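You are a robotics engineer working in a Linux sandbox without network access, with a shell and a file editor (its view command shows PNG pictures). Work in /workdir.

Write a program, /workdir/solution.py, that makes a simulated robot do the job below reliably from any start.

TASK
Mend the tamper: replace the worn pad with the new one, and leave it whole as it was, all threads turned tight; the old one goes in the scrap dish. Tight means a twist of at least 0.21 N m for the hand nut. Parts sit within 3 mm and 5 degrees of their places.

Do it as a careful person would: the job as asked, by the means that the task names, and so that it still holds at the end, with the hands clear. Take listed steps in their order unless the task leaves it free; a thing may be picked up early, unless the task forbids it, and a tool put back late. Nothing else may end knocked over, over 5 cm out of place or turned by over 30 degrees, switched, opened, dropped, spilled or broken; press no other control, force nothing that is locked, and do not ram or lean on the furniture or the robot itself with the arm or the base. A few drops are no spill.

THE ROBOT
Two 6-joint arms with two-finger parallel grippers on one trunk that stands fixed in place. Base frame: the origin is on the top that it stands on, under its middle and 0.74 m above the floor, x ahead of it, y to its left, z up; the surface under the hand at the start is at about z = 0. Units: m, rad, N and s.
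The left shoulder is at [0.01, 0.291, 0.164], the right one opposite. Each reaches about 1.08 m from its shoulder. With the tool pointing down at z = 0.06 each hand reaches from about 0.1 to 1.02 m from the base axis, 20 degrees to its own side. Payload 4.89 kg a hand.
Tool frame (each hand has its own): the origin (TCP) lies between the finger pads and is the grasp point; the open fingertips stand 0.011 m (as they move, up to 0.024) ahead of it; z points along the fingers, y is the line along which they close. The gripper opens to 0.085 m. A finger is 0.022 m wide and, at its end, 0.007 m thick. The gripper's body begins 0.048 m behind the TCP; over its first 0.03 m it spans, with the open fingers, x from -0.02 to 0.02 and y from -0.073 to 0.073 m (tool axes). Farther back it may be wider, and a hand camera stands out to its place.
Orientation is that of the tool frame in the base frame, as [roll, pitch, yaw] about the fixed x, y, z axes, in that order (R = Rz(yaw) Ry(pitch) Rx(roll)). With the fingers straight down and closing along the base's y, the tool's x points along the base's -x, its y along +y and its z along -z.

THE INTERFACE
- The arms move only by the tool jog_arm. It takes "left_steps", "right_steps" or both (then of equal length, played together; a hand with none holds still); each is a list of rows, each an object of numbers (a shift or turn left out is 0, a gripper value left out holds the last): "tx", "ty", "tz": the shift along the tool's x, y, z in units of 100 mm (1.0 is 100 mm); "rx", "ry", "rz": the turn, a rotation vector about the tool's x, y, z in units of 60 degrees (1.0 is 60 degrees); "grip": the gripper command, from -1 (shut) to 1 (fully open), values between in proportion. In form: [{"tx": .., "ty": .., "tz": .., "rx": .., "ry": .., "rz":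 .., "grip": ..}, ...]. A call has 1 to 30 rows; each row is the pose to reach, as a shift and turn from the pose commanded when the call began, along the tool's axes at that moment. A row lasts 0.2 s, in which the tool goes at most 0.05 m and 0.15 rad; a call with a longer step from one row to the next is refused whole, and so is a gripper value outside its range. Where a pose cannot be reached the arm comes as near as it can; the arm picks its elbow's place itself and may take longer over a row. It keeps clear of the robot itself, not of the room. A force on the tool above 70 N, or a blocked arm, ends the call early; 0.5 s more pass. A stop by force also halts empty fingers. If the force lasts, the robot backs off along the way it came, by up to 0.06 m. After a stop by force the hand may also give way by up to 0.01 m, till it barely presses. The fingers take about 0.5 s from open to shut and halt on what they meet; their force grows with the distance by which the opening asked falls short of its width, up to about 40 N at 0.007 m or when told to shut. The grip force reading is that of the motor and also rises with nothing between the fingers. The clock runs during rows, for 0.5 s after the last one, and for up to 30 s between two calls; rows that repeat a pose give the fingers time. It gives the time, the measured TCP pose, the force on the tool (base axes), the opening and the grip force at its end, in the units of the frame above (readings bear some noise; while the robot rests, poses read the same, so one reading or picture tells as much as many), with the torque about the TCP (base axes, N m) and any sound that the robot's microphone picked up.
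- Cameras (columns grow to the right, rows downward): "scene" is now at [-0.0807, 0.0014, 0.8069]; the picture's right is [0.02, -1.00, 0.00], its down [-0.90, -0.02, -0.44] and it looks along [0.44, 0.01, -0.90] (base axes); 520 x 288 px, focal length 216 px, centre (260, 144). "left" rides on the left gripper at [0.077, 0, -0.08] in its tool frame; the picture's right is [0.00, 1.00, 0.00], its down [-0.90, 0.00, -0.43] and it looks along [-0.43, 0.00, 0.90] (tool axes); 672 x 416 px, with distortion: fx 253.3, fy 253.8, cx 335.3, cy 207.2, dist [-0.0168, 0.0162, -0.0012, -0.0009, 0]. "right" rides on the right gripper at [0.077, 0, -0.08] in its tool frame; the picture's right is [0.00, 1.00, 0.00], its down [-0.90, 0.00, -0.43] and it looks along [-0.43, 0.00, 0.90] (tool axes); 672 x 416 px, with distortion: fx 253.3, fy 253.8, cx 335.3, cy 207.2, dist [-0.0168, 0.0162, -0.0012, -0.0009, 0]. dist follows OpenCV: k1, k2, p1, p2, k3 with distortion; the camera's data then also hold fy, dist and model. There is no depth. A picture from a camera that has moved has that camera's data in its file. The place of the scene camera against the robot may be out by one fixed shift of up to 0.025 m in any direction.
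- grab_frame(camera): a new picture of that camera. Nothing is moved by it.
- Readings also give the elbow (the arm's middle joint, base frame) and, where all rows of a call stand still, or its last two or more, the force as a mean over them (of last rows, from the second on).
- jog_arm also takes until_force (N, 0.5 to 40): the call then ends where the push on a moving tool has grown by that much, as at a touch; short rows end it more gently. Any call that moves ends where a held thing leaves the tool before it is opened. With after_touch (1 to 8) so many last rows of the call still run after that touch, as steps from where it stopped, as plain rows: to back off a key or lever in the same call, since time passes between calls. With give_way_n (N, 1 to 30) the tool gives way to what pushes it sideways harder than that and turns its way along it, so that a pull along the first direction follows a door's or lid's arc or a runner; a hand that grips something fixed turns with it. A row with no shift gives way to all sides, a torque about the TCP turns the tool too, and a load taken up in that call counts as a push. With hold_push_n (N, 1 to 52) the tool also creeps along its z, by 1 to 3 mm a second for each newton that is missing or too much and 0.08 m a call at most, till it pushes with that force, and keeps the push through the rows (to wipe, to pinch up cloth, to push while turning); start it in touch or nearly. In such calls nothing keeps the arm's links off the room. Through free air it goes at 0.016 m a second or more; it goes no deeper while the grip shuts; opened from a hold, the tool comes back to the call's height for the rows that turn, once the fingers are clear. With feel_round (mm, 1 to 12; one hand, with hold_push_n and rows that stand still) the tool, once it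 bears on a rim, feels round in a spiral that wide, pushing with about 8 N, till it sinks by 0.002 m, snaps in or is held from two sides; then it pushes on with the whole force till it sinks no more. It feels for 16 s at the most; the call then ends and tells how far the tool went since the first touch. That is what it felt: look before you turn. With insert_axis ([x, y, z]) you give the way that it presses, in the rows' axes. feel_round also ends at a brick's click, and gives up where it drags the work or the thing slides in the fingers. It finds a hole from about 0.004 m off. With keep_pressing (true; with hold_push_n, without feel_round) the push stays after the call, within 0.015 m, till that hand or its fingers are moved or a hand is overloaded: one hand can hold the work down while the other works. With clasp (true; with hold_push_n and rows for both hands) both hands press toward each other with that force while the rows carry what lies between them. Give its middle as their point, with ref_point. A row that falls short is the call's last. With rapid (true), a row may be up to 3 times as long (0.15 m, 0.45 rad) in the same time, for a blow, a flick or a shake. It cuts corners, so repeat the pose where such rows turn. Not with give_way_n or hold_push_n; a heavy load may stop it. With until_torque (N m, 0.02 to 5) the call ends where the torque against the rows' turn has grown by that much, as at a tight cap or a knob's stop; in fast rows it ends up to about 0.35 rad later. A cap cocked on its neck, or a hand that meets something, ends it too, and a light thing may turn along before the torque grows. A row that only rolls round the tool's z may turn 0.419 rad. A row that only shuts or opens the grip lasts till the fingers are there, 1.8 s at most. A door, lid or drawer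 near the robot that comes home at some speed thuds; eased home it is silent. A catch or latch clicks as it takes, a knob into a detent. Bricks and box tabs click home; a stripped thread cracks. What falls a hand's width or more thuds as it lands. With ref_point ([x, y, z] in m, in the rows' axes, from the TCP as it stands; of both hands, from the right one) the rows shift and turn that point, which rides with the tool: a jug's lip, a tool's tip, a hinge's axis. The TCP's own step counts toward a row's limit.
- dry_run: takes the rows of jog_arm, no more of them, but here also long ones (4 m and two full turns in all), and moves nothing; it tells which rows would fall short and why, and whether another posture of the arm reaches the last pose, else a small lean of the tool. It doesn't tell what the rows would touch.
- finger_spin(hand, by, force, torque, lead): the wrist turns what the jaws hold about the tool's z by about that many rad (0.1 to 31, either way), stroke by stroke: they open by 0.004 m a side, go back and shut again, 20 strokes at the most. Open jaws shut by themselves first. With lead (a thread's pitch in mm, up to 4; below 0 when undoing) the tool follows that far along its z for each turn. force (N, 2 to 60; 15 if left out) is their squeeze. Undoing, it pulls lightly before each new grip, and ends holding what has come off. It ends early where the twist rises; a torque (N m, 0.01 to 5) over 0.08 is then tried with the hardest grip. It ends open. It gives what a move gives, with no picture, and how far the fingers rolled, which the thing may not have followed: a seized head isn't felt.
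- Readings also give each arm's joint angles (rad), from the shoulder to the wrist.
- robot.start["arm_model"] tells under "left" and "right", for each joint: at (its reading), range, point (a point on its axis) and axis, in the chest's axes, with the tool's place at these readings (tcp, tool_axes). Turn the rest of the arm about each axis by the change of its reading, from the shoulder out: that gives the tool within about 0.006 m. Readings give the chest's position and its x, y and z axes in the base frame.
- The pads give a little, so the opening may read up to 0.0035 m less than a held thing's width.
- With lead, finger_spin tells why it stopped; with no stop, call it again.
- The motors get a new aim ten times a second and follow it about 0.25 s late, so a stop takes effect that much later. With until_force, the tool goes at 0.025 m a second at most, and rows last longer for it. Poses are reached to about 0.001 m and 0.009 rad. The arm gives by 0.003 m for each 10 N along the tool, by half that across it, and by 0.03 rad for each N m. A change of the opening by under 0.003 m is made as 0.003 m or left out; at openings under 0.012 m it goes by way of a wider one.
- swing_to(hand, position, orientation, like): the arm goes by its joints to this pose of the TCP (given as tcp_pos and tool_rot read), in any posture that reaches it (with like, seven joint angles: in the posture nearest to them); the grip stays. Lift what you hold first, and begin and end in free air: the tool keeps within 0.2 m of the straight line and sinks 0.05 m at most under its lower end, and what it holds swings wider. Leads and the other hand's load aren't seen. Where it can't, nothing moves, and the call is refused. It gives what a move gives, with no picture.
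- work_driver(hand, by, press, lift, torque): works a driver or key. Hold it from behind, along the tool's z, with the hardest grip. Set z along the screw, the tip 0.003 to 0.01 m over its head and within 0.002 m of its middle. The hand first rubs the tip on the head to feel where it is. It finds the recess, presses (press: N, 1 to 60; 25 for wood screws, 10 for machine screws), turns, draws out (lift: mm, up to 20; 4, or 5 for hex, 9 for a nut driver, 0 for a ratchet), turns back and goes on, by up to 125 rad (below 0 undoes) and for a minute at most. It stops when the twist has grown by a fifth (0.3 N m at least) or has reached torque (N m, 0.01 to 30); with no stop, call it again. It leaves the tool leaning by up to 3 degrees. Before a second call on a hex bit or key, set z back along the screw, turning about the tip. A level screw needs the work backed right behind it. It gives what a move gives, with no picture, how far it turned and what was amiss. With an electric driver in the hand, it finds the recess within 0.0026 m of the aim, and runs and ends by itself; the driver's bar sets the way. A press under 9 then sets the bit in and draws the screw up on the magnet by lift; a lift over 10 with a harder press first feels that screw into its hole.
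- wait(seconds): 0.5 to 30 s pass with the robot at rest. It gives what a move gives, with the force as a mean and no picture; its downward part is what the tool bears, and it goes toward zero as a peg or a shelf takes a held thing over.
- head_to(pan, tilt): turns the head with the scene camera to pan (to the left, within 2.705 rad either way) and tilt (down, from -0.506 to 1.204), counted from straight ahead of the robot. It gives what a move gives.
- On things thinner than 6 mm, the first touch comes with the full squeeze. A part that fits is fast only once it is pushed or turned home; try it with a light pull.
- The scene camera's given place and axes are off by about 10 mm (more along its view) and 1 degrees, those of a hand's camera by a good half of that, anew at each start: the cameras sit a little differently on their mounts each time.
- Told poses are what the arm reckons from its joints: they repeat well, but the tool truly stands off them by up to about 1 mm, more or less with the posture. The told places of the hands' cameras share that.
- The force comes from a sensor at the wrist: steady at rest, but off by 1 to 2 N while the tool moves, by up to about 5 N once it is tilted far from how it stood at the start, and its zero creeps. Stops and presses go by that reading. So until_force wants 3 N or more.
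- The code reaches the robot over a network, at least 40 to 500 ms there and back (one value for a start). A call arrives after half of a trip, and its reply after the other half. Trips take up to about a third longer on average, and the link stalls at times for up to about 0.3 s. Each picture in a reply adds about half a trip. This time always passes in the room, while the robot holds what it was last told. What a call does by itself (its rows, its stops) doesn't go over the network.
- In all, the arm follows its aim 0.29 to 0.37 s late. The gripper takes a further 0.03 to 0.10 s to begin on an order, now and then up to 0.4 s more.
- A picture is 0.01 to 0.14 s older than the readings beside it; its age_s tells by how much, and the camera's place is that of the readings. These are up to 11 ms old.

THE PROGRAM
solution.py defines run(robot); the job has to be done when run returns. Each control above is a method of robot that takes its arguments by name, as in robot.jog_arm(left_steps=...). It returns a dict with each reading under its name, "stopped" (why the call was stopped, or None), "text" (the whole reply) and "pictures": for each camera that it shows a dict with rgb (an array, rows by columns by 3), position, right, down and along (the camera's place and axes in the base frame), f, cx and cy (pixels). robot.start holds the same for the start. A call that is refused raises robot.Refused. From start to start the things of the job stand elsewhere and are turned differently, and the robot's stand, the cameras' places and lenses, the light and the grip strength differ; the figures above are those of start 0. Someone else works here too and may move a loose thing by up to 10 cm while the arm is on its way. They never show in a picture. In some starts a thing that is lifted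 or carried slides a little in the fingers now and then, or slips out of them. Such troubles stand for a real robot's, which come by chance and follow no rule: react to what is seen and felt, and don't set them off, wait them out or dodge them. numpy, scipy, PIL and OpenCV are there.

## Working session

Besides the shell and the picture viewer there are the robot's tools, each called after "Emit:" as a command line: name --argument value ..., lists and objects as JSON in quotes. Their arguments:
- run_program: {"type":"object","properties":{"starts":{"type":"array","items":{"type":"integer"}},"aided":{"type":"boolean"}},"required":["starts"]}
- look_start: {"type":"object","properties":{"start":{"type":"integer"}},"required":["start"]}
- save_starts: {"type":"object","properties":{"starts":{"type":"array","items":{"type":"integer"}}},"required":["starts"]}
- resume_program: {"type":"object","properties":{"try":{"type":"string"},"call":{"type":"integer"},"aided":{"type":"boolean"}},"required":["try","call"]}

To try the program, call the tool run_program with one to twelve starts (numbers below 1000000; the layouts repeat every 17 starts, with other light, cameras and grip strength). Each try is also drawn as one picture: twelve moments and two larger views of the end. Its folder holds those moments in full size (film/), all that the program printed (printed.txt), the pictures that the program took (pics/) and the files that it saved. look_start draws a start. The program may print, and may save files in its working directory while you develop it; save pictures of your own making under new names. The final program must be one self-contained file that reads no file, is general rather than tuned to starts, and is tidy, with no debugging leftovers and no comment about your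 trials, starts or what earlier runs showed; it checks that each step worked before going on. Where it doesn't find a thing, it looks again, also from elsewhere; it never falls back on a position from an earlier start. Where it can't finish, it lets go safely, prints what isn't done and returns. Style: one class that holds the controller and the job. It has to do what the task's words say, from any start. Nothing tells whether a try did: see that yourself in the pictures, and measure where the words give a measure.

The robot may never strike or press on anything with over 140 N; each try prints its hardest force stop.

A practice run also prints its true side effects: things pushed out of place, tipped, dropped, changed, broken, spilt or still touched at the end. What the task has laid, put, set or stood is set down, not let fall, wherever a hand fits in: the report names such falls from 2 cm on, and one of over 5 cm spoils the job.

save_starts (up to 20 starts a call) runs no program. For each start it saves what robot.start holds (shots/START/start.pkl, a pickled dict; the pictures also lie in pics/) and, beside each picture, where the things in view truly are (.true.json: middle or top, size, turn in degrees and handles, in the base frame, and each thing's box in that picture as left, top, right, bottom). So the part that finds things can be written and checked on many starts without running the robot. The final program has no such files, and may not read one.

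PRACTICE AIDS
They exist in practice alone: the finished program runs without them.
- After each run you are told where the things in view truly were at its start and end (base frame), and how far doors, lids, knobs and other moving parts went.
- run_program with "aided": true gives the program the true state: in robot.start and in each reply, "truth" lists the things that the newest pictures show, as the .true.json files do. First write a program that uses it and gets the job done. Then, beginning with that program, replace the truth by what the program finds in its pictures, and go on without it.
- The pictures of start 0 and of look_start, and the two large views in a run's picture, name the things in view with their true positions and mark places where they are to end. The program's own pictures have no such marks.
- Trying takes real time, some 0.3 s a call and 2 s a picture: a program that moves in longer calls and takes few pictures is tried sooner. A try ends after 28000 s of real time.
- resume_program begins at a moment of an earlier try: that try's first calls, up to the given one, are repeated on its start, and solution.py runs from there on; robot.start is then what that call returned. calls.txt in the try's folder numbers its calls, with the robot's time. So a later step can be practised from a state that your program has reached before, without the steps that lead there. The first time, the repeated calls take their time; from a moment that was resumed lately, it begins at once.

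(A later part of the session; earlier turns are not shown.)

```bash
cd /workdir; cat src/c_plan.py src/d_move.py; sed -n 1,45p src/e_job.py
```

```text
    # Planning

    def arm(self, hand, poses):
        """For each tool pose: balls round the arm's links, the wrist's roll, and whether the arm can take it."""
        side, shoulder = SIDE[hand], self.shoulder[hand]
        axis = poses[:, :3, 2]
        wrist = poses[:, :3, 3] - 0.242 * axis
        x, y, _ = (wrist - shoulder).T
        radius = np.hypot(x, y).clip(0.134)
        azimuth = np.arctan2(y, x) + side * np.arcsin(0.1333 / radius)
        ahead = np.stack([np.cos(azimuth), np.sin(azimuth), 0 * azimuth], 1)
        inward = side * np.cross(ahead, UP)
        link = side * np.cross(inward, axis)
        link /= norm(link, axis=1, keepdims=True)
        forearm_end = wrist - 0.1 * link - 0.127 * inward
        reach, rise = ((forearm_end - shoulder) * ahead).sum(1), forearm_end[:, 2] - shoulder[2]
        span = np.hypot(reach, rise)
        slope = np.arctan2(rise, reach) + np.arccos(((0.425 ** 2 + span ** 2 - 0.392 ** 2) / (0.85 * span)).clip(-1, 1))
        elbow = shoulder + 0.425 * (np.cos(slope)[:, None] * ahead + np.sin(slope)[:, None] * UP)
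        centres = ([shoulder + out * inward for out in (0.07, 0.11, 0.15)]
                   + [shoulder + 0.138 * inward + share * (elbow - shoulder) for share in (0.2, 0.4, 0.6, 0.8, 1)]
                   + [elbow + share * (forearm_end - elbow) for share in (0.25, 0.5, 0.75, 1)]
                   + [wrist - 0.1 * link, wrist])
        roll = np.arctan2((poses[:, :3, 1] * link).sum(1), -(poses[:, :3, 0] * link).sum(1))
        able = (radius > 0.228) & (span < 0.805) & (np.abs(roll) < ROLL_LIMIT) & (axis[:, 2] < -0.3)
        return Record(centres=np.stack(centres, 1), radii=np.array([0.08] * 3 + [0.06] * 11), roll=roll, able=able)

    def clearance(self, hand, poses, gap, skip=None, laden=False):
        """For each tool pose, the room left round the arm, the gripper and, if laden, the held part."""
        poses = np.asarray(poses)
        things = [item for item in self.known() if item is not skip and item is not self.held]
        arm = self.arm(hand, poses)
        other = next(name for name in SIDE if name != hand)
        parked = self.arm(other, self.parking[other][None])
        balls = gripper_balls(gap)
        if laden and self.held:
            load = load_balls(self.held)
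            balls = np.vstack([balls, np.hstack([carry(self.grasp, load[:, :3]), load[:, 3:]])])
        centres, radii = carry(poses, balls[:, :3]), balls[:, 3]
        links = np.hstack([arm.centres[:, :7], parked.centres.repeat(len(poses), 0)])
        apart = norm(centres[:, :, None] - links[:, None], axis=3) - np.append(arm.radii[:7], parked.radii)
        over_table = np.where(radii > 0.01, centres[..., 2], np.inf)
        room = (np.minimum.reduce([distance(centres, things), apart.min(2), over_table]) - radii).min(1)
        things = [item for item in things if item is not self.body]
        arm_room = (np.minimum(distance(arm.centres, things), arm.centres[..., 2]) - arm.radii).min(1)
        return np.where(arm.able, np.minimum(room, arm_room), -1)

    def line(self, hand, start, end, step=0.04):
        """Tool poses, a row apart, straight from start to end; the wrist rolls the way round that is open to it."""
        normal = np.cross(start[:3, 2], end[:3, 2])
        swing = normal * np.arctan2(norm(normal), start[:3, 2] @ end[:3, 2]) / max(norm(normal), 1e-9)
        twist = heading_of((Rotation.from_rotvec(swing).as_matrix() @ start[:3, :3]).T @ end[:3, :3])
        shift = end[:3, 3] - start[:3, 3]
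        for turn in (twist, twist - np.copysign(2 * PI, twist)):
            count = int(np.ceil(max(norm(shift) / step, np.hypot(norm(swing), turn) / 0.125, 1)))
            share = np.arange(1, count + 1)[:, None] / count
            poses = np.tile(np.eye(4), (count, 1, 1))
            poses[:, :3, :3] = (Rotation.from_rotvec(share * swing).as_matrix() @ start[:3, :3]
                                @ Rotation.from_rotvec(share * turn * UP).as_matrix())
            poses[:, :3, 3] = start[:3, 3] + share * shift
            if np.abs(np.diff(self.arm(hand, np.array([start, *poses])).roll)).max() < PI:
                break
        return list(poses)

    def route(self, hand, start, end):
        """Tool poses from start to end that keep clear of everything, or None."""
        gap = self.read('finger_gap', hand)
        at_start, at_end = self.clearance(hand, [start, end], gap, laden=True)
        if at_end < 0:
            return None
        ways = [[]]
        for height in (0.19, 0.28, 0.42):
            first, last = raised(start, to=height), raised(end, to=height)
            ways.append([first, last])
            for pose in (first, last):
                ways.append([first, frame(*(0.34, 0.05 * SIDE[hand]) - pose[:2, 3]) @ pose, last])
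        best, most = None, 0.004
        for way in ways:
            stops = [start, *way, end]
            poses = [pose for a, b in zip(stops, stops[1:]) if not np.allclose(a, b) for pose in self.line(hand, a, b)]
            poses = poses or [end]
            room = self.clearance(hand, poses, gap, laden=True).min()
            if room > min(0.012, at_start, at_end) - 0.002:
                return poses
            if room > most:
                best, most = poses, room
        return best

    def ranked(self, options, gap, skip=None):
        """Those options (cost, hand, tool pose) that are clear, as (hand, tool pose), the handiest first.

        When a step keeps failing, chance gets a say in the order, so that other ways are tried.
        """
        scored, whim = [], 0.7 * np.clip(self.failures - 1, 0, 2)
        for hand in SIDE:
            own = [(cost, pose) for cost, name, pose in options if name == hand]
            if not own:
                continue
            costs, poses = map(np.array, zip(*own))
            room = self.clearance(hand, poses, gap, skip)
            rolls = self.arm(hand, np.array([self.tool(hand), *poses])).roll
            far = norm(poses[:, :3, 3] - self.shoulder[hand], axis=1)
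            costs = (costs + 60 * (0.015 - room).clip(0) + 0.08 * np.abs(rolls[1:] - rolls[0]) + 0.04 * np.abs(rolls[1:])
                     + 6 * (far - 0.68).clip(0) + 6 * (0.28 - far).clip(0) + 0.5 * (hand != self.hand))
            costs += whim * (self.chance.random() + self.chance.random(len(costs)))
            scored += [(cost, hand, pose) for cost, pose, free in zip(costs, poses, room) if free > 0.001]
        return [(hand, pose) for _, hand, pose in sorted(scored, key=lambda entry: entry[0])]

    def grips(self, part):
        """Tool poses that grip a part with the fingers closing level, each with its cost."""
        if on_end(part):
            headings = heading_of(self.tamper.pose) + TURNS
        else:
            headings = heading_of(part.pose) + np.array([0, PI])
        x, y, z = carry(part.pose, part.pinch * UP[None])[0]
        for heading, lean, higher in product(headings, LEANS, (0, 0.004) if askew(part) else (0,)):
            least = 0.0025 + 0.01 * np.cos(lean) + 0.011 * abs(np.sin(lean))
            yield (2.5 * abs(lean) + 200 * higher,
                   tool_pose(x, y, max(z, least) + higher, heading, lean) @ frame(z=-PINCH))

    def spots(self, part, near):
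        """Upright poses for a part on the bare table, well clear of all else, each with its cost; best first."""
        turns = [0.0] if part.round else TURNS
        cells = PLAN[::6, ::6].reshape(-1, 2)
        cells = cells[(cells[:, 0] > 0.1) & (cells[:, 0] < 0.62) & (np.abs(cells[:, 1]) < 0.45)]
        poses = np.repeat([frame(yaw=heading_of(part.pose) + turn) for turn in turns], len(cells), 0)
        poses[:, :2, 3] = np.tile(cells, (len(turns), 1))
        balls = load_balls(part)[::2]
        points = carry(poses, balls[:, :3])
        others = [item for item in self.known() if item is not part]
        others += [ghost for name, ghost in self.reserved.items() if name != part.name]
        room = (distance(points, others) - balls[:, 3]).min(1)
        index = np.rint((points[..., :2] - PLAN[0, 0]) / CELL).astype(int).clip(0, np.array(PLAN.shape[:2]) - 1)
        usable = (room > 0.018) & self.bare[index[..., 0], index[..., 1]].all(1)
        cramped = (0.3 - cdist(poses[:, :2, 3], [shoulder[:2] for shoulder in self.shoulder.values()])).clip(0).sum(1)
        cramped += (0.18 - norm(poses[:, :2, 3], axis=1)).clip(0)
        costs = (3 * norm(poses[:, :2, 3] - near[:2, 3], axis=1) + 15 * (0.055 - room).clip(0) + 15 * cramped
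                 + 0.15 * np.abs(np.repeat(turns, len(cells))))
        return [(costs[i], poses[i]) for i in costs.argsort() if usable[i]]

    def places(self, part, target):
        """Poses in which a part may end on the tamper, in the dish or (with no target) on the table, with costs.

        A part that is upside down gets on its side first.
        """
        if target is self.tamper:
            places = [(0, target.pose @ part.home)]
        elif target is self.dish:
            places = [(40 * abs(x), target.pose @ frame(x, 0, DISH_FLOOR)) for x in (0, 0.025, -0.025)]
        else:
            places = self.spots(part, part.pose if part.home is None else self.tamper.pose @ part.home)
            places = places[:12] + places[12:400:12]
        rest = resting(part, PI / 2 if part.pose[2, 2] < -0.7 else 0)
        return [(cost, pose @ frame(yaw=turn) @ rest) for cost, pose in places for turn in (TURNS if part.round else [0])]

    def stroke(self, hand, pose, sense):
        """How far the wrist can roll round the nut at this tool pose, clockwise or (sense -1) the other way."""
        nut = min(self.nuts, key=lambda nut: norm(nut.pose[:3, 3] - pose[:3, 3]))
        poses = [raised(pose, 0.003) @ frame(yaw=sense * 0.19 * step) for step in range(31)]
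        clear = self.clearance(hand, poses, nut.width + PLAY, nut) > 0.002
        return 0.19 * max(np.append(clear, False).argmin() - 1, 5)

    def for_turning(self, options, sense):
        """Those options that are plumb and leave room to turn a nut; the shorter the stroke, the higher the cost."""
        options = [(self.stroke(hand, pose, sense), hand, pose) for _, hand, pose in options if pose[2, 2] < -0.999]
        return [(-0.8 * stroke, hand, pose) for stroke, hand, pose in options if stroke > 1.8]

    # Moving

    def jog(self, rows, **guard):
        """Play rows on the working hand. Tells whether the guard (until_force or the like) stopped them."""
        rows = [{key: float(value) for key, value in row.items()} for row in rows]
        self.reading = self.robot.jog_arm(**{f'{self.hand}_steps': rows}, **guard)
        if self.held:
            self.held.pose = self.tool() @ self.grasp
            if abs(self.read('finger_gap') - self.held.width) > 0.004:
                raise self.lose()
        stopped = self.reading['stopped']
        if stopped and not guard:
            raise RuntimeError(stopped)
        return bool(stopped)

    @staticmethod
    def aimed(pose):
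        """A pose's orientation in whole steps of the arm's aim, which goes by half degrees."""
        angles = Rotation.from_matrix(pose[:3, :3]).as_euler('xyz', degrees=True)
        return Rotation.from_euler('xyz', np.round(2 * angles) / 2, degrees=True)

    def rows_to(self, poses):
        """Rows for tool poses, in whole steps of the arm's aim; a long turn goes on past half a circle."""
        back = self.aimed(self.tool()).inv()
        rows, turn = [], np.zeros(3)
        for pose in poses:
            shift = back.apply(np.round(pose[:3, 3] - self.read('tcp_pos'), 3))
            short = (back * self.aimed(pose)).as_rotvec()
            long = short * (1 - 2 * PI / max(norm(short), 1e-9))
            turn = long if norm(long - turn) < norm(short - turn) else short
            rows.append(dict(zip(('tx', 'ty', 'tz', 'rx', 'ry', 'rz'), map(float, (*shift * 10, *turn * 3 / PI)))))
        return rows

    def follow(self, poses, **guard):
        """Go through tool poses and come to rest at the last. Tells whether the guard stopped the move."""
        poses = [*poses, poses[-1]]
        for first in range(0, len(poses), 23):
            if self.jog(self.rows_to(poses[first:first + 23]), **guard):
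                return True
        if not guard and norm(self.tool()[:3, 3] - poses[-1][:3, 3]) > 0.008:
            raise RuntimeError('the arm fell short of its aim')
        return False

    def move(self, pose, step=0.04, **guard):
        return self.follow(self.line(self.hand, self.tool(), pose, step), **guard)

    def settle(self, pose):
        """Go to a pose in free air, as exactly as the arm's steps allow."""
        self.move(pose)
        for _ in range(2):
            if max(abs(value) for value in self.rows_to([pose])[0].values()) > 1e-4:
                self.follow([pose])

    def rise(self, by, step=0.04, **guard):
        """Go straight up or down from the pose last asked for, keeping any strain to the side as it is."""
        count = int(abs(by) / step) + 1
        shift = self.aimed(self.tool()).inv().apply(UP * round(by, 3) * 10)
        rows = [dict(zip(('tx', 'ty', 'tz'), shift * i / count)) for i in range(1, count + 1)]
        return self.jog(rows + rows[-1:], **guard)

    def roll(self, angle, ahead, step=0.41, **guard):
        """Roll the wrist clockwise by angle while going ahead along the fingers."""
        count = int(abs(angle) / step) + 1
        rows = [dict(rz=share * angle * 3 / PI, tz=share * ahead * 10) for share in np.arange(1, count + 1) / count]
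        if count > 29:
            return self.roll(angle / 2, ahead / 2, step, **guard) or self.roll(angle / 2, ahead / 2, step, **guard)
        return self.jog(rows + rows[-1:], **guard)

    def set_gap(self, gap):
        self.jog([dict(grip=min(gap / 0.0425 - 1, 1))])

    def height(self):
        return self.read('tcp_pos')[2]

    def park(self):
        here, there = self.tool(), self.parking[self.hand]
        if not np.allclose(here, there, atol=0.02):
            self.follow(self.route(self.hand, here, there) or self.line(self.hand, here, there))

    def switch_to(self, hand):
        if hand != self.hand:
            self.park()
            self.hand = hand

    def in_reach(self, poses):
        """Whether the robot itself finds these tool poses, one after the other, in reach."""
        stride = len(poses) // 28 + 1
        try:
            reply = self.robot.dry_run(**{f'{self.hand}_steps': self.rows_to(poses[::-1][::stride][::-1])})
        except self.robot.Refused:
            return False
        return 'fall short' not in reply['text']

    def approach(self, plans):
        """Take the first plan (hand, tool poses) that can be carried out, go to its first pose and give its poses."""
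        for hand, poses in islice(plans, 24):
            way = self.route(hand, self.tool(hand), poses[0])
            if way is not None:
                self.switch_to(hand)
                if self.in_reach(way + poses[1:]):
                    self.follow(way)
                    return poses
        return None

    # Handling parts

    @staticmethod
    def lifted(part, pose):
        """The tool pose that holds a part clear above where it is gripped or set down with this pose."""
        if (pose @ frame(z=PINCH))[2, 3] < part.pinch + 0.01:
            return raised(pose, 0.06)
        return raised(pose, to=STUD_TOP + 0.018 + part.pinch + PINCH)

    def close_in(self, base, hover):
        """Measure a thing from here and again from the tool pose hover, which goes with the thing.

        Gives how far the thing is from where it was thought to be; or None, if it had to be found anew.
        """
        before = base.pose
        views = [self.look()]
        if self.refine(base, views) >= base.good_fit:
            self.move(base.pose @ inv(before) @ hover)
            views.append(self.look())
            self.refine(base, views, 0.002)
            if self.agreement(self.with_nuts(base), views[1:], unseen=1) >= base.good_fit:
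                return base.pose @ inv(before)
        self.failures += 1
        self.find(base, [] if base.width else views[-1:])
        return None

    def grip_options(self, part, target):
        """Grips (hand, tool pose) that let a part be put on the target; after those, any that let it be laid down."""
        gap = part.width + PLAY
        options = [(cost, hand, pose) for cost, pose in self.grips(part) for hand in SIDE]
        if self.threaded(part):
            yield from self.ranked(self.for_turning(options, -1), gap, part)
            return
        grips = self.ranked(options, gap, part)
        for aim in [None] if target is None or askew(part) else [target, None]:
            places = np.array([pose for _, pose in self.places(part, aim)]).reshape(-1, 4, 4)
            for hand, pose in grips:
                if len(places) and self.clearance(hand, places @ inv(part.pose) @ pose, gap, part).max() > 0.001:
                    yield hand, pose

    def reach_for(self, part, target):
        """Go above a part, measure where it is, and lower the open fingers round it."""
        for _ in range(3):
            base = part if part.on_tamper is None else self.tamper
```

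```bash
cd /workdir; cat dev/tail.py dev/trace.py dev/build.py dev/tq.py; python3 dev/tq.py 012
```

```text
import pickle, traceback


class Tap:
    """Practice only: passes calls on to the robot and keeps a record."""
    def __init__(self, robot):
        self.robot, self.start, self.Refused = robot, robot.start, robot.Refused
        self.n = 0; self.raw = open('raw.txt', 'w'); self.truth = None; self.picture = None
    def __getattr__(self, name):
        def call(**kw):
            self.n += 1
            try:
                r = getattr(self.robot, name)(**kw)
            except self.Refused as e:
                print(self.n, name, 'REFUSED', e, file=self.raw, flush=True); raise
            h = 'left' if 'left_steps' in kw or kw.get('camera') == 'left' else 'right'
            rows = kw.get(h + '_steps', [{}])
            opts = {k: v for k, v in kw.items() if 'steps' not in k}
            text = r.get('text', '')
            extra = text[:400] if 'fall short' in text or 'feel_round' in kw or any(w in text for w in ('thud', 'crack', 'click', 'ound')) else ''
            print(self.n, r.get('time_s'), name, h, len(rows), {k: round(v, 3) for k, v in rows[-1].items() if abs(v) > 5e-4}, opts or '',
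                  *[r.get(f'{h}_{k}', '') for k in ('tcp_pos', 'tool_rot', 'wrist_force', 'ft_torque', 'finger_gap', 'finger_force')],
                  r.get('stopped') or '', extra.replace('\n', ' | '), file=self.raw, flush=True)
            if name == 'grab_frame': self.truth, self.picture = r.get('truth'), r['pictures'][kw['camera']]
            return r
        return call


def run(robot):
    tap = Tap(robot); log = open('log.txt', 'w'); store = open('views.pkl', 'wb')
    m = traced(tap, log); look, bring = m.look, m.bring; count = [0]
    def state(): return {k: v for k, v in vars(m).items() if k not in ('robot', 'look', 'bring', 'view', 'bare', 'reading')}
    def look_():
        v = look()
        pickle.dump(dict(n=tap.n, picture=tap.picture, truth=tap.truth, state=state(), reading={k: x for k, x in m.reading.items() if k != 'pictures'}), store); store.flush()
        off = []
        for t in tap.truth or []:
            own = [p for p in m.known() if p.name.split()[-1] == t['name'].split()[-1].replace('plate', 'tamper') and 'centre' in t]
            if not own: continue
            def mid(p):
                c = np.vstack([carry(s.pose, s.corners) for s in p.solids]); return carry(p.pose, (c.min(0) + c.max(0))[None] / 2)[0]
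            p = min(own, key=lambda p: norm(mid(p) - t['centre'])); d = (np.array(t['centre']) - mid(p)) * 1000
            if p is m.held or norm(d) > 3 or t['tilt'] > 1:
                off.append('%s%s d(%.1f %.1f %.1f) y%.1f t%s' % ('*' * (p is m.held), p.name, *d, 0 if p.round else (t['yaw'] - np.degrees(heading_of(p.pose)) + 90) % 180 - 90, t['tilt']))
        m.say('LOOK', count[0], 'call', tap.n, '; '.join(off)); count[0] += 1
        return v
    def bring_(*a):
        m.say('CALL', tap.n)
        pickle.dump(dict(state(), bare=m.bare), open('state_%d.pkl' % tap.n, 'wb'))
        return bring(*a)
    m.look, m.bring = look_, bring_
    try:
        m.mend()
    except Exception:
        traceback.print_exc(file=log); log.flush(); print('CRASH', traceback.format_exc()[-200:])
    print('t=%.0f' % m.reading['time_s'], len(m.setbacks), 'setbacks')
def traced(robot, log):
    """A Mender that writes its steps to a log."""
    def short(a):
        if isinstance(a, Record): return getattr(a, 'name', 'view')
        if isinstance(a, np.ndarray) and a.shape == (4, 4):
            return '<%.4f %.4f %.4f h%.1f t%.1f>' % (*a[:3, 3], np.degrees(heading_of(a)), np.degrees(np.arccos(min(abs(a[2, 2]), 1))))
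        if isinstance(a, (float, np.floating)): return '%.4g' % a
        if isinstance(a, (list, tuple)): return '[%d]' % len(a) if len(a) > 2 else '[%s]' % ' '.join(map(short, a))
        return str(a)[:24]
    class Traced(Mender):
        depth = 0
        setbacks = []
        def say(self, *a): print('%6.1f' % self.reading['time_s'], ' ' * self.depth + ' '.join(map(str, a)), file=log, flush=True)
    def wrap(name):
        inner = getattr(Mender, name)
        brief = name in ('refine', 'recognise', 'in_reach', 'holds_fast', 'roll', 'rise', 'set_gap', 'settle', 'move', 'agreement')
        def method(self, *a, **kw):
            head = '%s(%s)' % (name, ', '.join([*map(short, a), *('%s=%s' % (k, short(v)) for k, v in kw.items())]))
            quiet = getattr(self, 'quiet', False)
            if not brief and not quiet: self.say(head)
            self.depth += 1; self.quiet = quiet or brief
            try:
                out = inner(self, *a, **kw)
            except Exception as e:
                if not hasattr(e, 'seen'):
                    e.seen = True; self.say('!!', head, repr(e)); self.setbacks.append('%.0f %s' % (self.reading['time_s'], str(e)[:70]))
                raise
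            finally:
                self.depth -= 1; self.quiet = quiet
            if quiet: return out
            if name in ('refine', 'recognise', 'find'): self.say(head, '->', short(out), short(a[0].pose))
            elif name in ('roll', 'rise', 'set_gap', 'settle', 'move', 'approach', 'holds_fast'):
                self.say(head if brief else '..', '->', short(out), self.hand, short(self.tool()) if self.hand else '', *(('F', self.read('wrist_force'), 'T', self.read('ft_torque')[2], 'g', self.read('finger_gap')) if self.hand else ()))
            elif brief: self.say(head, '->', short(out))
            return out
        setattr(Traced, name, method)
    for name in ('survey calibrate find refine recognise approach in_reach park bring pick reach_for lift carry_to lay_down put_on press_home unscrew screw_on '
                 'holds_fast roll rise set_gap settle move recover withdraw worn_pad check_dish tighten').split():
        if hasattr(Mender, name): wrap(name)
    Traced.setbacks = []
    return Traced(robot)
import sys
parts=['a_head','b0_init','b_vision','c_plan','d_move','e_job']
def source(): return ''.join(open(f'/workdir/src/{p}.py').read() for p in parts)
if __name__=='__main__':
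    s=source()
    for extra in sys.argv[1:]: s+='\n\n'+open(f'/workdir/dev/{extra}.py').read()
    compile(s,'solution.py','exec'); open('/workdir/solution.py','w').write(s); print(len(source().split('\n')),'lines')
import re,glob,sys
for f in sorted(glob.glob('/workdir/runs/%s_start*/log.txt'%sys.argv[1])):
    L=open(f).read().split('\n'); out=[]
    for i,l in enumerate(L):
        if re.search(r' tighten\(',l):
            row=[]; last=[x for x in L[:i] if 'set_gap(0)' in x][-1]; pre=[x for x in L[:i] if 'until_torque' in x][-1]
            row.append('snug T%s'%re.search(r' T (\S+)',pre)[1])
            for x in L[i+1:]:
                if 'set_gap(0.048' in x: break
                if 'set_gap(0)' in x: last=x
                if 'until_torque' in x:
                    a,b=(float(re.search(r' h(\S+)',y)[1]) for y in (last,x))
                    row.append('%s%.0f°/%s'%('' if '-> True' in x else 'free ',(a-b+180)%360-180,re.search(r' T (\S+)',x)[1]))
            out.append(' '.join(row))
    print(f.split('start')[1][:-8],' || '.join(out))
34 snug T-0.27 5°/-0.09 2°/-0.3 3°/-0.43 2°/-0.43 || snug T-0.22 8°/-0.33 4°/-0.12 1°/-0.43 2°/-0.39
36 snug T-0.2 7°/-0.13 2°/-0.28 4°/-0.23 1°/-0.41 || snug T-0.18 23°/-0.21 1°/-0.18
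37 snug T-0.25 15°/-0.33 2°/-0.33 16°/-0.34 || snug T-0.18 26°/-0.27 4°/-0.19
38 snug T-0.26 7°/-0.2 2°/-0.35 2°/-0.43 1°/-0.44 || snug T-0.21 35°/-0.29 2°/-0.5
40 snug T-0.16 35°/-0.18 3°/-0.32 || snug T-0.18 15°/-0.33 16°/-0.33
42 snug T-0.21 9°/-0.33 2°/-0.39 1°/-0.38 4°/-0.16 || snug T-0.24 12°/-0.24 3°/-0.3 2°/-0.42 1°/-0.38
43 snug T-0.22 12°/-0.27 2°/-0.39 2°/-0.4 2°/-0.4 || snug T-0.26 26°/-0.07 2°/-0.21
45 snug T-0.22 8°/-0.16 2°/-0.22 2°/-0.33 1°/-0.4 || snug T-0.19 33°/-0.21 12°/-0.03
46 snug T-0.2 9°/-0.27 3°/-0.34 2°/-0.4 2°/-0.4 || snug T-0.23 6°/-0.14 9°/-0.01 2°/-0.39 6°/-0.24
48 snug T-0.24 18°/-0.23 2°/-0.34 || snug T-0.24 7°/-0.14 2°/-0.26 9°/-0.08 8°/-0.31
49 snug T-0.21 18°/-0.32 2°/-0.37 2°/-0.38 || snug T-0.22 15°/-0.23 17°/-0.37
50 
```

```bash
cd /workdir; ls runs | head -80; cat dev/base.py; ls runs/012_start45; grep -n "until_torque': 0.4" -B3 -A3 runs/012_start45/raw.txt | cut -c1-260 | tail -40
```

```text
002_start1
003_start0
004_start0
005_start0
005_start1
005_start2
006_start0
007_start0
008_start0
009_start1
009_start10
009_start12
009_start13
009_start15
009_start2
009_start3
009_start5
009_start6
009_start7
009_start8
009_start9
010_start12
010_start3
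010_start7
011_start17
011_start18
011_start20
011_start22
011_start23
011_start24
011_start25
011_start26
011_start27
011_start29
011_start30
011_start32
012_start34
012_start36
012_start37
012_start38
012_start40
012_start42
012_start43
012_start45
012_start46
012_start48
012_start49
012_start50
import pickle, time
import numpy as np
from scipy.spatial.transform import Rotation as Rot
Z = np.array([0, 0, 1.0]); MM = 0.001; DEG = np.pi / 360

def down(yaw, lean=0.0):
    c, s = np.cos(yaw), np.sin(yaw)
    R = np.array([[c, s, 0], [s, -c, 0], [0, 0, -1.0]])
    return R @ Rot.from_rotvec([0, lean, 0]).as_matrix()
def wrap(a): return (a + np.pi) % (2 * np.pi) - np.pi

class Base:
    def __init__(self, robot):
        self.robot = robot
        self.last = robot.start
        self.shots = []
        self.out = open('log.txt', 'w'); self.n = 0
    def log(self, *a): print(*a, file=self.out, flush=True)
    def pose(self, h):
        return np.array(self.last[h + '_tcp_pos']), Rot.from_euler('xyz', self.last[h + '_tool_rot']).as_matrix()
    def call(self, name, **kw):
        r = getattr(self.robot, name)(**kw); self.n += 1
        if 'left_tcp_pos' in r:
            self.last = r
        return r
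    def show(self, h, tag):
        r = self.last
        self.log(self.n, r['time_s'], tag, r[h + '_tcp_pos'], r[h + '_tool_rot'], 'F', r[h + '_wrist_force'], 'T', r[h + '_ft_torque'], r[h + '_finger_gap'], r[h + '_finger_force'], r['stopped'] or '')
    def jog(self, h, rows, tag='jog', **kw):
        r = self.call('jog_arm', **{h + '_steps': [{k: float(v) for k, v in w.items()} for w in rows]}, **kw)
        if tag: self.show(h, tag)
        return r
    def rows(self, h, p, R, step=0.04, turn=0.13):
        p0, _ = self.pose(h)
        e0 = np.round(np.array(self.last[h + '_tool_rot']) / DEG) * DEG
        R0 = Rot.from_euler('xyz', e0).as_matrix()
        R = R0 if R is None else Rot.from_euler('xyz', np.round(Rot.from_matrix(R).as_euler('xyz') / DEG) * DEG).as_matrix()
        d = R0.T @ (np.round((np.asarray(p) - p0) / MM) * MM)
        w = Rot.from_matrix(R0.T @ R).as_rotvec()
        n = int(np.ceil(max(np.linalg.norm(d) / step, np.linalg.norm(w) / turn) - 1e-6))
        return [dict(zip(('tx', 'ty', 'tz', 'rx', 'ry', 'rz'), np.r_[d * 10, w / (np.pi / 3)] * i / n)) for i in range(1, n + 1)]
    def go(self, h, p, R=None, step=0.04, fix=0, **kw):
        while True:
            rows = self.rows(h, p, R, step=step)
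            if not rows: return self.last
            r = self.jog(h, rows[:30], 'go %s' % np.round(p, 4), **kw)
            if r['stopped']: return r
            if len(rows) <= 30:
                if fix == 0: return r
                fix -= 1
    def grip(self, h, gap):
        return self.jog(h, [dict(grip=np.clip(gap / 0.085 * 2 - 1, -1, 1))], 'grip %.3f' % gap)
    def shot(self, cam, tag=''):
        r = self.call('grab_frame', camera=cam)
        s = dict(r['pictures'][cam]); s['tag'] = tag; s['cam'] = cam
        s['read'] = {k: v for k, v in self.last.items() if k not in ('pictures',)}
        s['truth'] = r.get('truth')
        self.shots.append(s)
        self.log(self.n, 'shot', len(self.shots) - 1, tag)
        return s
    def truth(self, s, *names):
        self.log('   ', [(t['name'], t['centre'], t['yaw'], t['tilt']) for t in s['truth'] if t['name'] in names and 'centre' in t])
    def dump(self):
        pickle.dump(self.shots, open('shots.pkl', 'wb'))
    def roll(self, h, a, dz=0.0, grip=None, per=0.415, tag='roll', **kw):
        n = int(np.ceil(abs(a) / per))
        rows = ([dict(grip=grip / 0.085 * 2 - 1)] if grip is not None else []) + [dict(rz=a * i / n / (np.pi / 3), tz=-dz * 10 * i / n) for i in range(1, n + 1)]
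        return self.jog(h, rows, tag, **kw)

c = np.array([0.2671, 0.0284, 0]); yaw = np.radians(-119.8)
u = np.array([np.cos(yaw), np.sin(yaw), 0]); v = np.array([-u[1], u[0], 0])
across = np.arctan2(-v[1], -v[0])
calls.txt
film
film.png
log.txt
pics
printed.txt
raw.txt
solution.py
state_131.pkl
state_182.pkl
state_199.pkl
state_215.pkl
state_231.pkl
state_252.pkl
state_274.pkl
state_298.pkl
state_320.pkl
state_340.pkl
state_363.pkl
state_382.pkl
state_419.pkl
state_482.pkl
state_77.pkl
views.pkl
465-465 855.1 jog_arm left 1 {'grip': -0.059}  [0.2065, -0.0116, 0.1291] [3.138, 0.007, 0.017] [-0.1, 0.6, -1.0] [-0.13, 0.01, 0.02] 0.0403 0.1  
466-466 858.5 jog_arm left 13 {'rz': -4.61, 'tz': 0.01}  [0.2068, -0.0116, 0.1282] [3.135, -0.003, -1.435] [-0.7, 0.3, -1.3] [-0.09, -0.07, 0.02] 0.0403 0.0  
467-467 859.7 jog_arm left 1 {'grip': -1.0}  [0.2078, -0.0114, 0.1285] [3.138, -0.004, -1.435] [2.3, 0.3, -1.4] [-0.12, -0.42, -0.03] 0.03 40.2  
468:468 862.0 jog_arm left 29 {'rz': 1.05, 'tz': 0.002} {'until_torque': 0.4} [0.2078, -0.0115, 0.1285] [3.138, -0.002, -1.581] [0.7, 0.5, -0.6] [-0.05, -0.02, -0.16] 0.03 40.4 stopped in row 5 (left hand): the torque grew by the amount asked; the commanded po
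469-469 863.2 jog_arm left 1 {'grip': -0.059}  [0.2077, -0.0115, 0.1285] [3.138, -0.002, -1.567] [-0.5, 0.8, -0.9] [-0.17, -0.05, 0.02] 0.0403 0.0  
470-470 864.4 jog_arm left 2 {'rz': -0.123}  [0.2077, -0.0115, 0.1284] [3.138, -0.002, -1.436] [-0.2, 0.0, -0.9] [-0.04, 0.0, 0.01] 0.0403 0.0  
471-471 865.5 jog_arm left 1 {'grip': -1.0}  [0.2078, -0.0115, 0.1286] [3.138, -0.002, -1.436] [0.5, -1.2, -0.8] [0.0, -0.26, 0.0] 0.0291 40.8  
472:472 866.6 jog_arm left 29 {'rz': 1.05, 'tz': 0.002} {'until_torque': 0.4} [0.2077, -0.0115, 0.1285] [3.14, -0.002, -1.464] [-0.8, 0.5, -1.2] [-0.09, -0.17, -0.22] 0.0291 41.1 stopped in row 3 (left hand): the torque grew by the amount asked; the commanded 
473-473 867.7 jog_arm left 1 {'grip': -0.059}  [0.2078, -0.0115, 0.1285] [3.14, -0.002, -1.452] [-0.7, 0.2, -1.4] [-0.07, -0.08, 0.02] 0.04 0.1  
474-474 868.9 jog_arm left 2 {'rz': -0.013}  [0.2077, -0.0115, 0.1284] [3.14, -0.002, -1.433] [-0.5, 0.5, -1.5] [-0.11, -0.04, 0.02] 0.04 0.0  
475-475 870.0 jog_arm left 1 {'grip': -1.0}  [0.2076, -0.0114, 0.1286] [3.14, -0.002, -1.433] [-2.3, 2.2, 1.7] [-0.13, 0.15, 0.07] 0.0291 40.8  
476:476 871.1 jog_arm left 29 {'rz': 1.05, 'tz': 0.002} {'until_torque': 0.4} [0.2076, -0.0114, 0.1285] [3.14, 0.0, -1.464] [-0.1, 0.4, -0.9] [-0.05, 0.0, -0.33] 0.0291 40.3 stopped in row 3 (left hand): the torque grew by the amount asked; the commanded pose 
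477-477 872.2 jog_arm left 1 {'grip': -0.059}  [0.2076, -0.0114, 0.1286] [3.14, -0.002, -1.448] [-0.2, 0.7, -1.7] [-0.14, 0.01, 0.01] 0.04 0.0  
478-478 873.4 jog_arm left 2 {'rz': -0.008}  [0.2076, -0.0114, 0.1285] [3.14, -0.002, -1.44] [-0.3, 0.6, -1.3] [-0.13, -0.01, 0.02] 0.04 0.1  
479-479 874.6 jog_arm left 1 {'grip': -1.0}  [0.2075, -0.0114, 0.1286] [3.14, 0.0, -1.442] [0.6, -0.8, -1.4] [-0.04, -0.01, 0.13] 0.0288 41.0  
480:480 875.6 jog_arm left 29 {'rz': 1.05, 'tz': 0.002} {'until_torque': 0.4} [0.2075, -0.0114, 0.1285] [3.142, 0.0, -1.466] [-0.2, 0.5, -0.9] [-0.13, -0.05, -0.4] 0.0288 40.9 stopped in row 3 (left hand): the torque grew by the amount asked; the commanded pos
481-481 876.7 jog_arm left 1 {'grip': 0.129}  [0.2075, -0.0115, 0.1285] [3.142, 0.0, -1.447] [-0.7, 0.9, -1.1] [-0.18, -0.06, 0.02] 0.0476 0.1  
482-482 877.9 jog_arm left 2 {'tz': -0.33}  [0.2075, -0.0114, 0.1614] [3.142, -0.002, -1.447] [-0.3, 0.7, -1.0] [-0.15, -0.02, 0.01] 0.0479 0.0  
483-483 None dry_run left 11 {'tx': -2.995, 'ty': -2.111, 'tz': 1.35, 'rz': -1.008}         
--
551-551 1012.1 jog_arm left 1 {'grip': -0.059}  [0.3102, 0.2384, 0.1279] [3.138, -0.002, -1.452] [-0.9, 0.1, -0.5] [-0.07, -0.1, 0.02] 0.0403 0.1  
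552-552 1013.4 jog_arm left 3 {'rz': -0.647, 'tz': -0.01}  [0.3099, 0.2386, 0.1287] [3.138, 0.0, -0.769] [-1.4, 0.0, -0.9] [-0.05, -0.18, 0.02] 0.0403 0.0  
553-553 1014.6 jog_arm left 1 {'grip': -1.0}  [0.3098, 0.2386, 0.1288] [3.138, 0.0, -0.769] [-1.9, 0.6, -0.8] [-0.31, 0.02, -0.03] 0.03 40.9  
554:554 1019.8 jog_arm left 29 {'rz': 1.05, 'tz': 0.002} {'until_torque': 0.4} [0.3097, 0.2389, 0.128] [-3.142, 0.003, -1.353] [-0.1, 0.1, -1.3] [0.02, -0.21, -0.21] 0.0288 41.0 stopped in row 16 (left hand): the torque grew by the amount asked; the commanded 
555-555 1021.0 jog_arm left 1 {'grip': -0.059}  [0.3097, 0.2388, 0.128] [3.141, 0.004, -1.342] [-0.9, 0.3, -0.8] [-0.08, -0.1, 0.02] 0.0395 0.1  
556-556 1022.3 jog_arm left 3 {'rz': -0.537}  [0.3098, 0.2389, 0.1279] [3.14, 0.003, -0.78] [-0.7, 0.4, -1.1] [-0.11, -0.07, 0.03] 0.04 0.1  
557-557 1023.6 jog_arm left 1 {'grip': -1.0}  [0.3095, 0.2387, 0.128] [3.14, 0.004, -0.782] [-2.0, -0.3, -1.0] [-0.34, 0.02, -0.17] 0.0291 40.7  
558:558 1026.6 jog_arm left 29 {'rz': 1.05, 'tz': 0.002} {'until_torque': 0.4} [0.3095, 0.2388, 0.1279] [3.14, 0.002, -0.986] [0.4, 0.9, -0.7] [-0.21, 0.11, -0.03] 0.0291 41.4 stopped in row 7 (left hand): the torque grew by the amount asked; the commanded pos
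559-559 1027.8 jog_arm left 1 {'grip': 0.129}  [0.3095, 0.2388, 0.1279] [3.14, 0.002, -0.977] [-1.1, 0.2, -0.8] [-0.07, -0.14, 0.01] 0.0479 0.2  
560-560 1028.9 jog_arm left 2 {'tz': -0.34}  [0.3094, 0.2389, 0.1619] [3.14, 0.002, -0.977] [-0.5, 0.7, -1.1] [-0.15, -0.04, 0.01] 0.0479 0.1  
561-561 1033.9 jog_arm left 21 {'tx': 1.391, 'ty': -1.365, 'tz': -6.38, 'rx': 1.02, 'ry': -0.543, 'rz': 1.86}  [0.502, 0.1996, 0.7987] [3.142, 1.0, 3.141] [-4.8, 3.7, -0.4] [-0.32, -0.34, -0.46] 0.0479 0.0  
```

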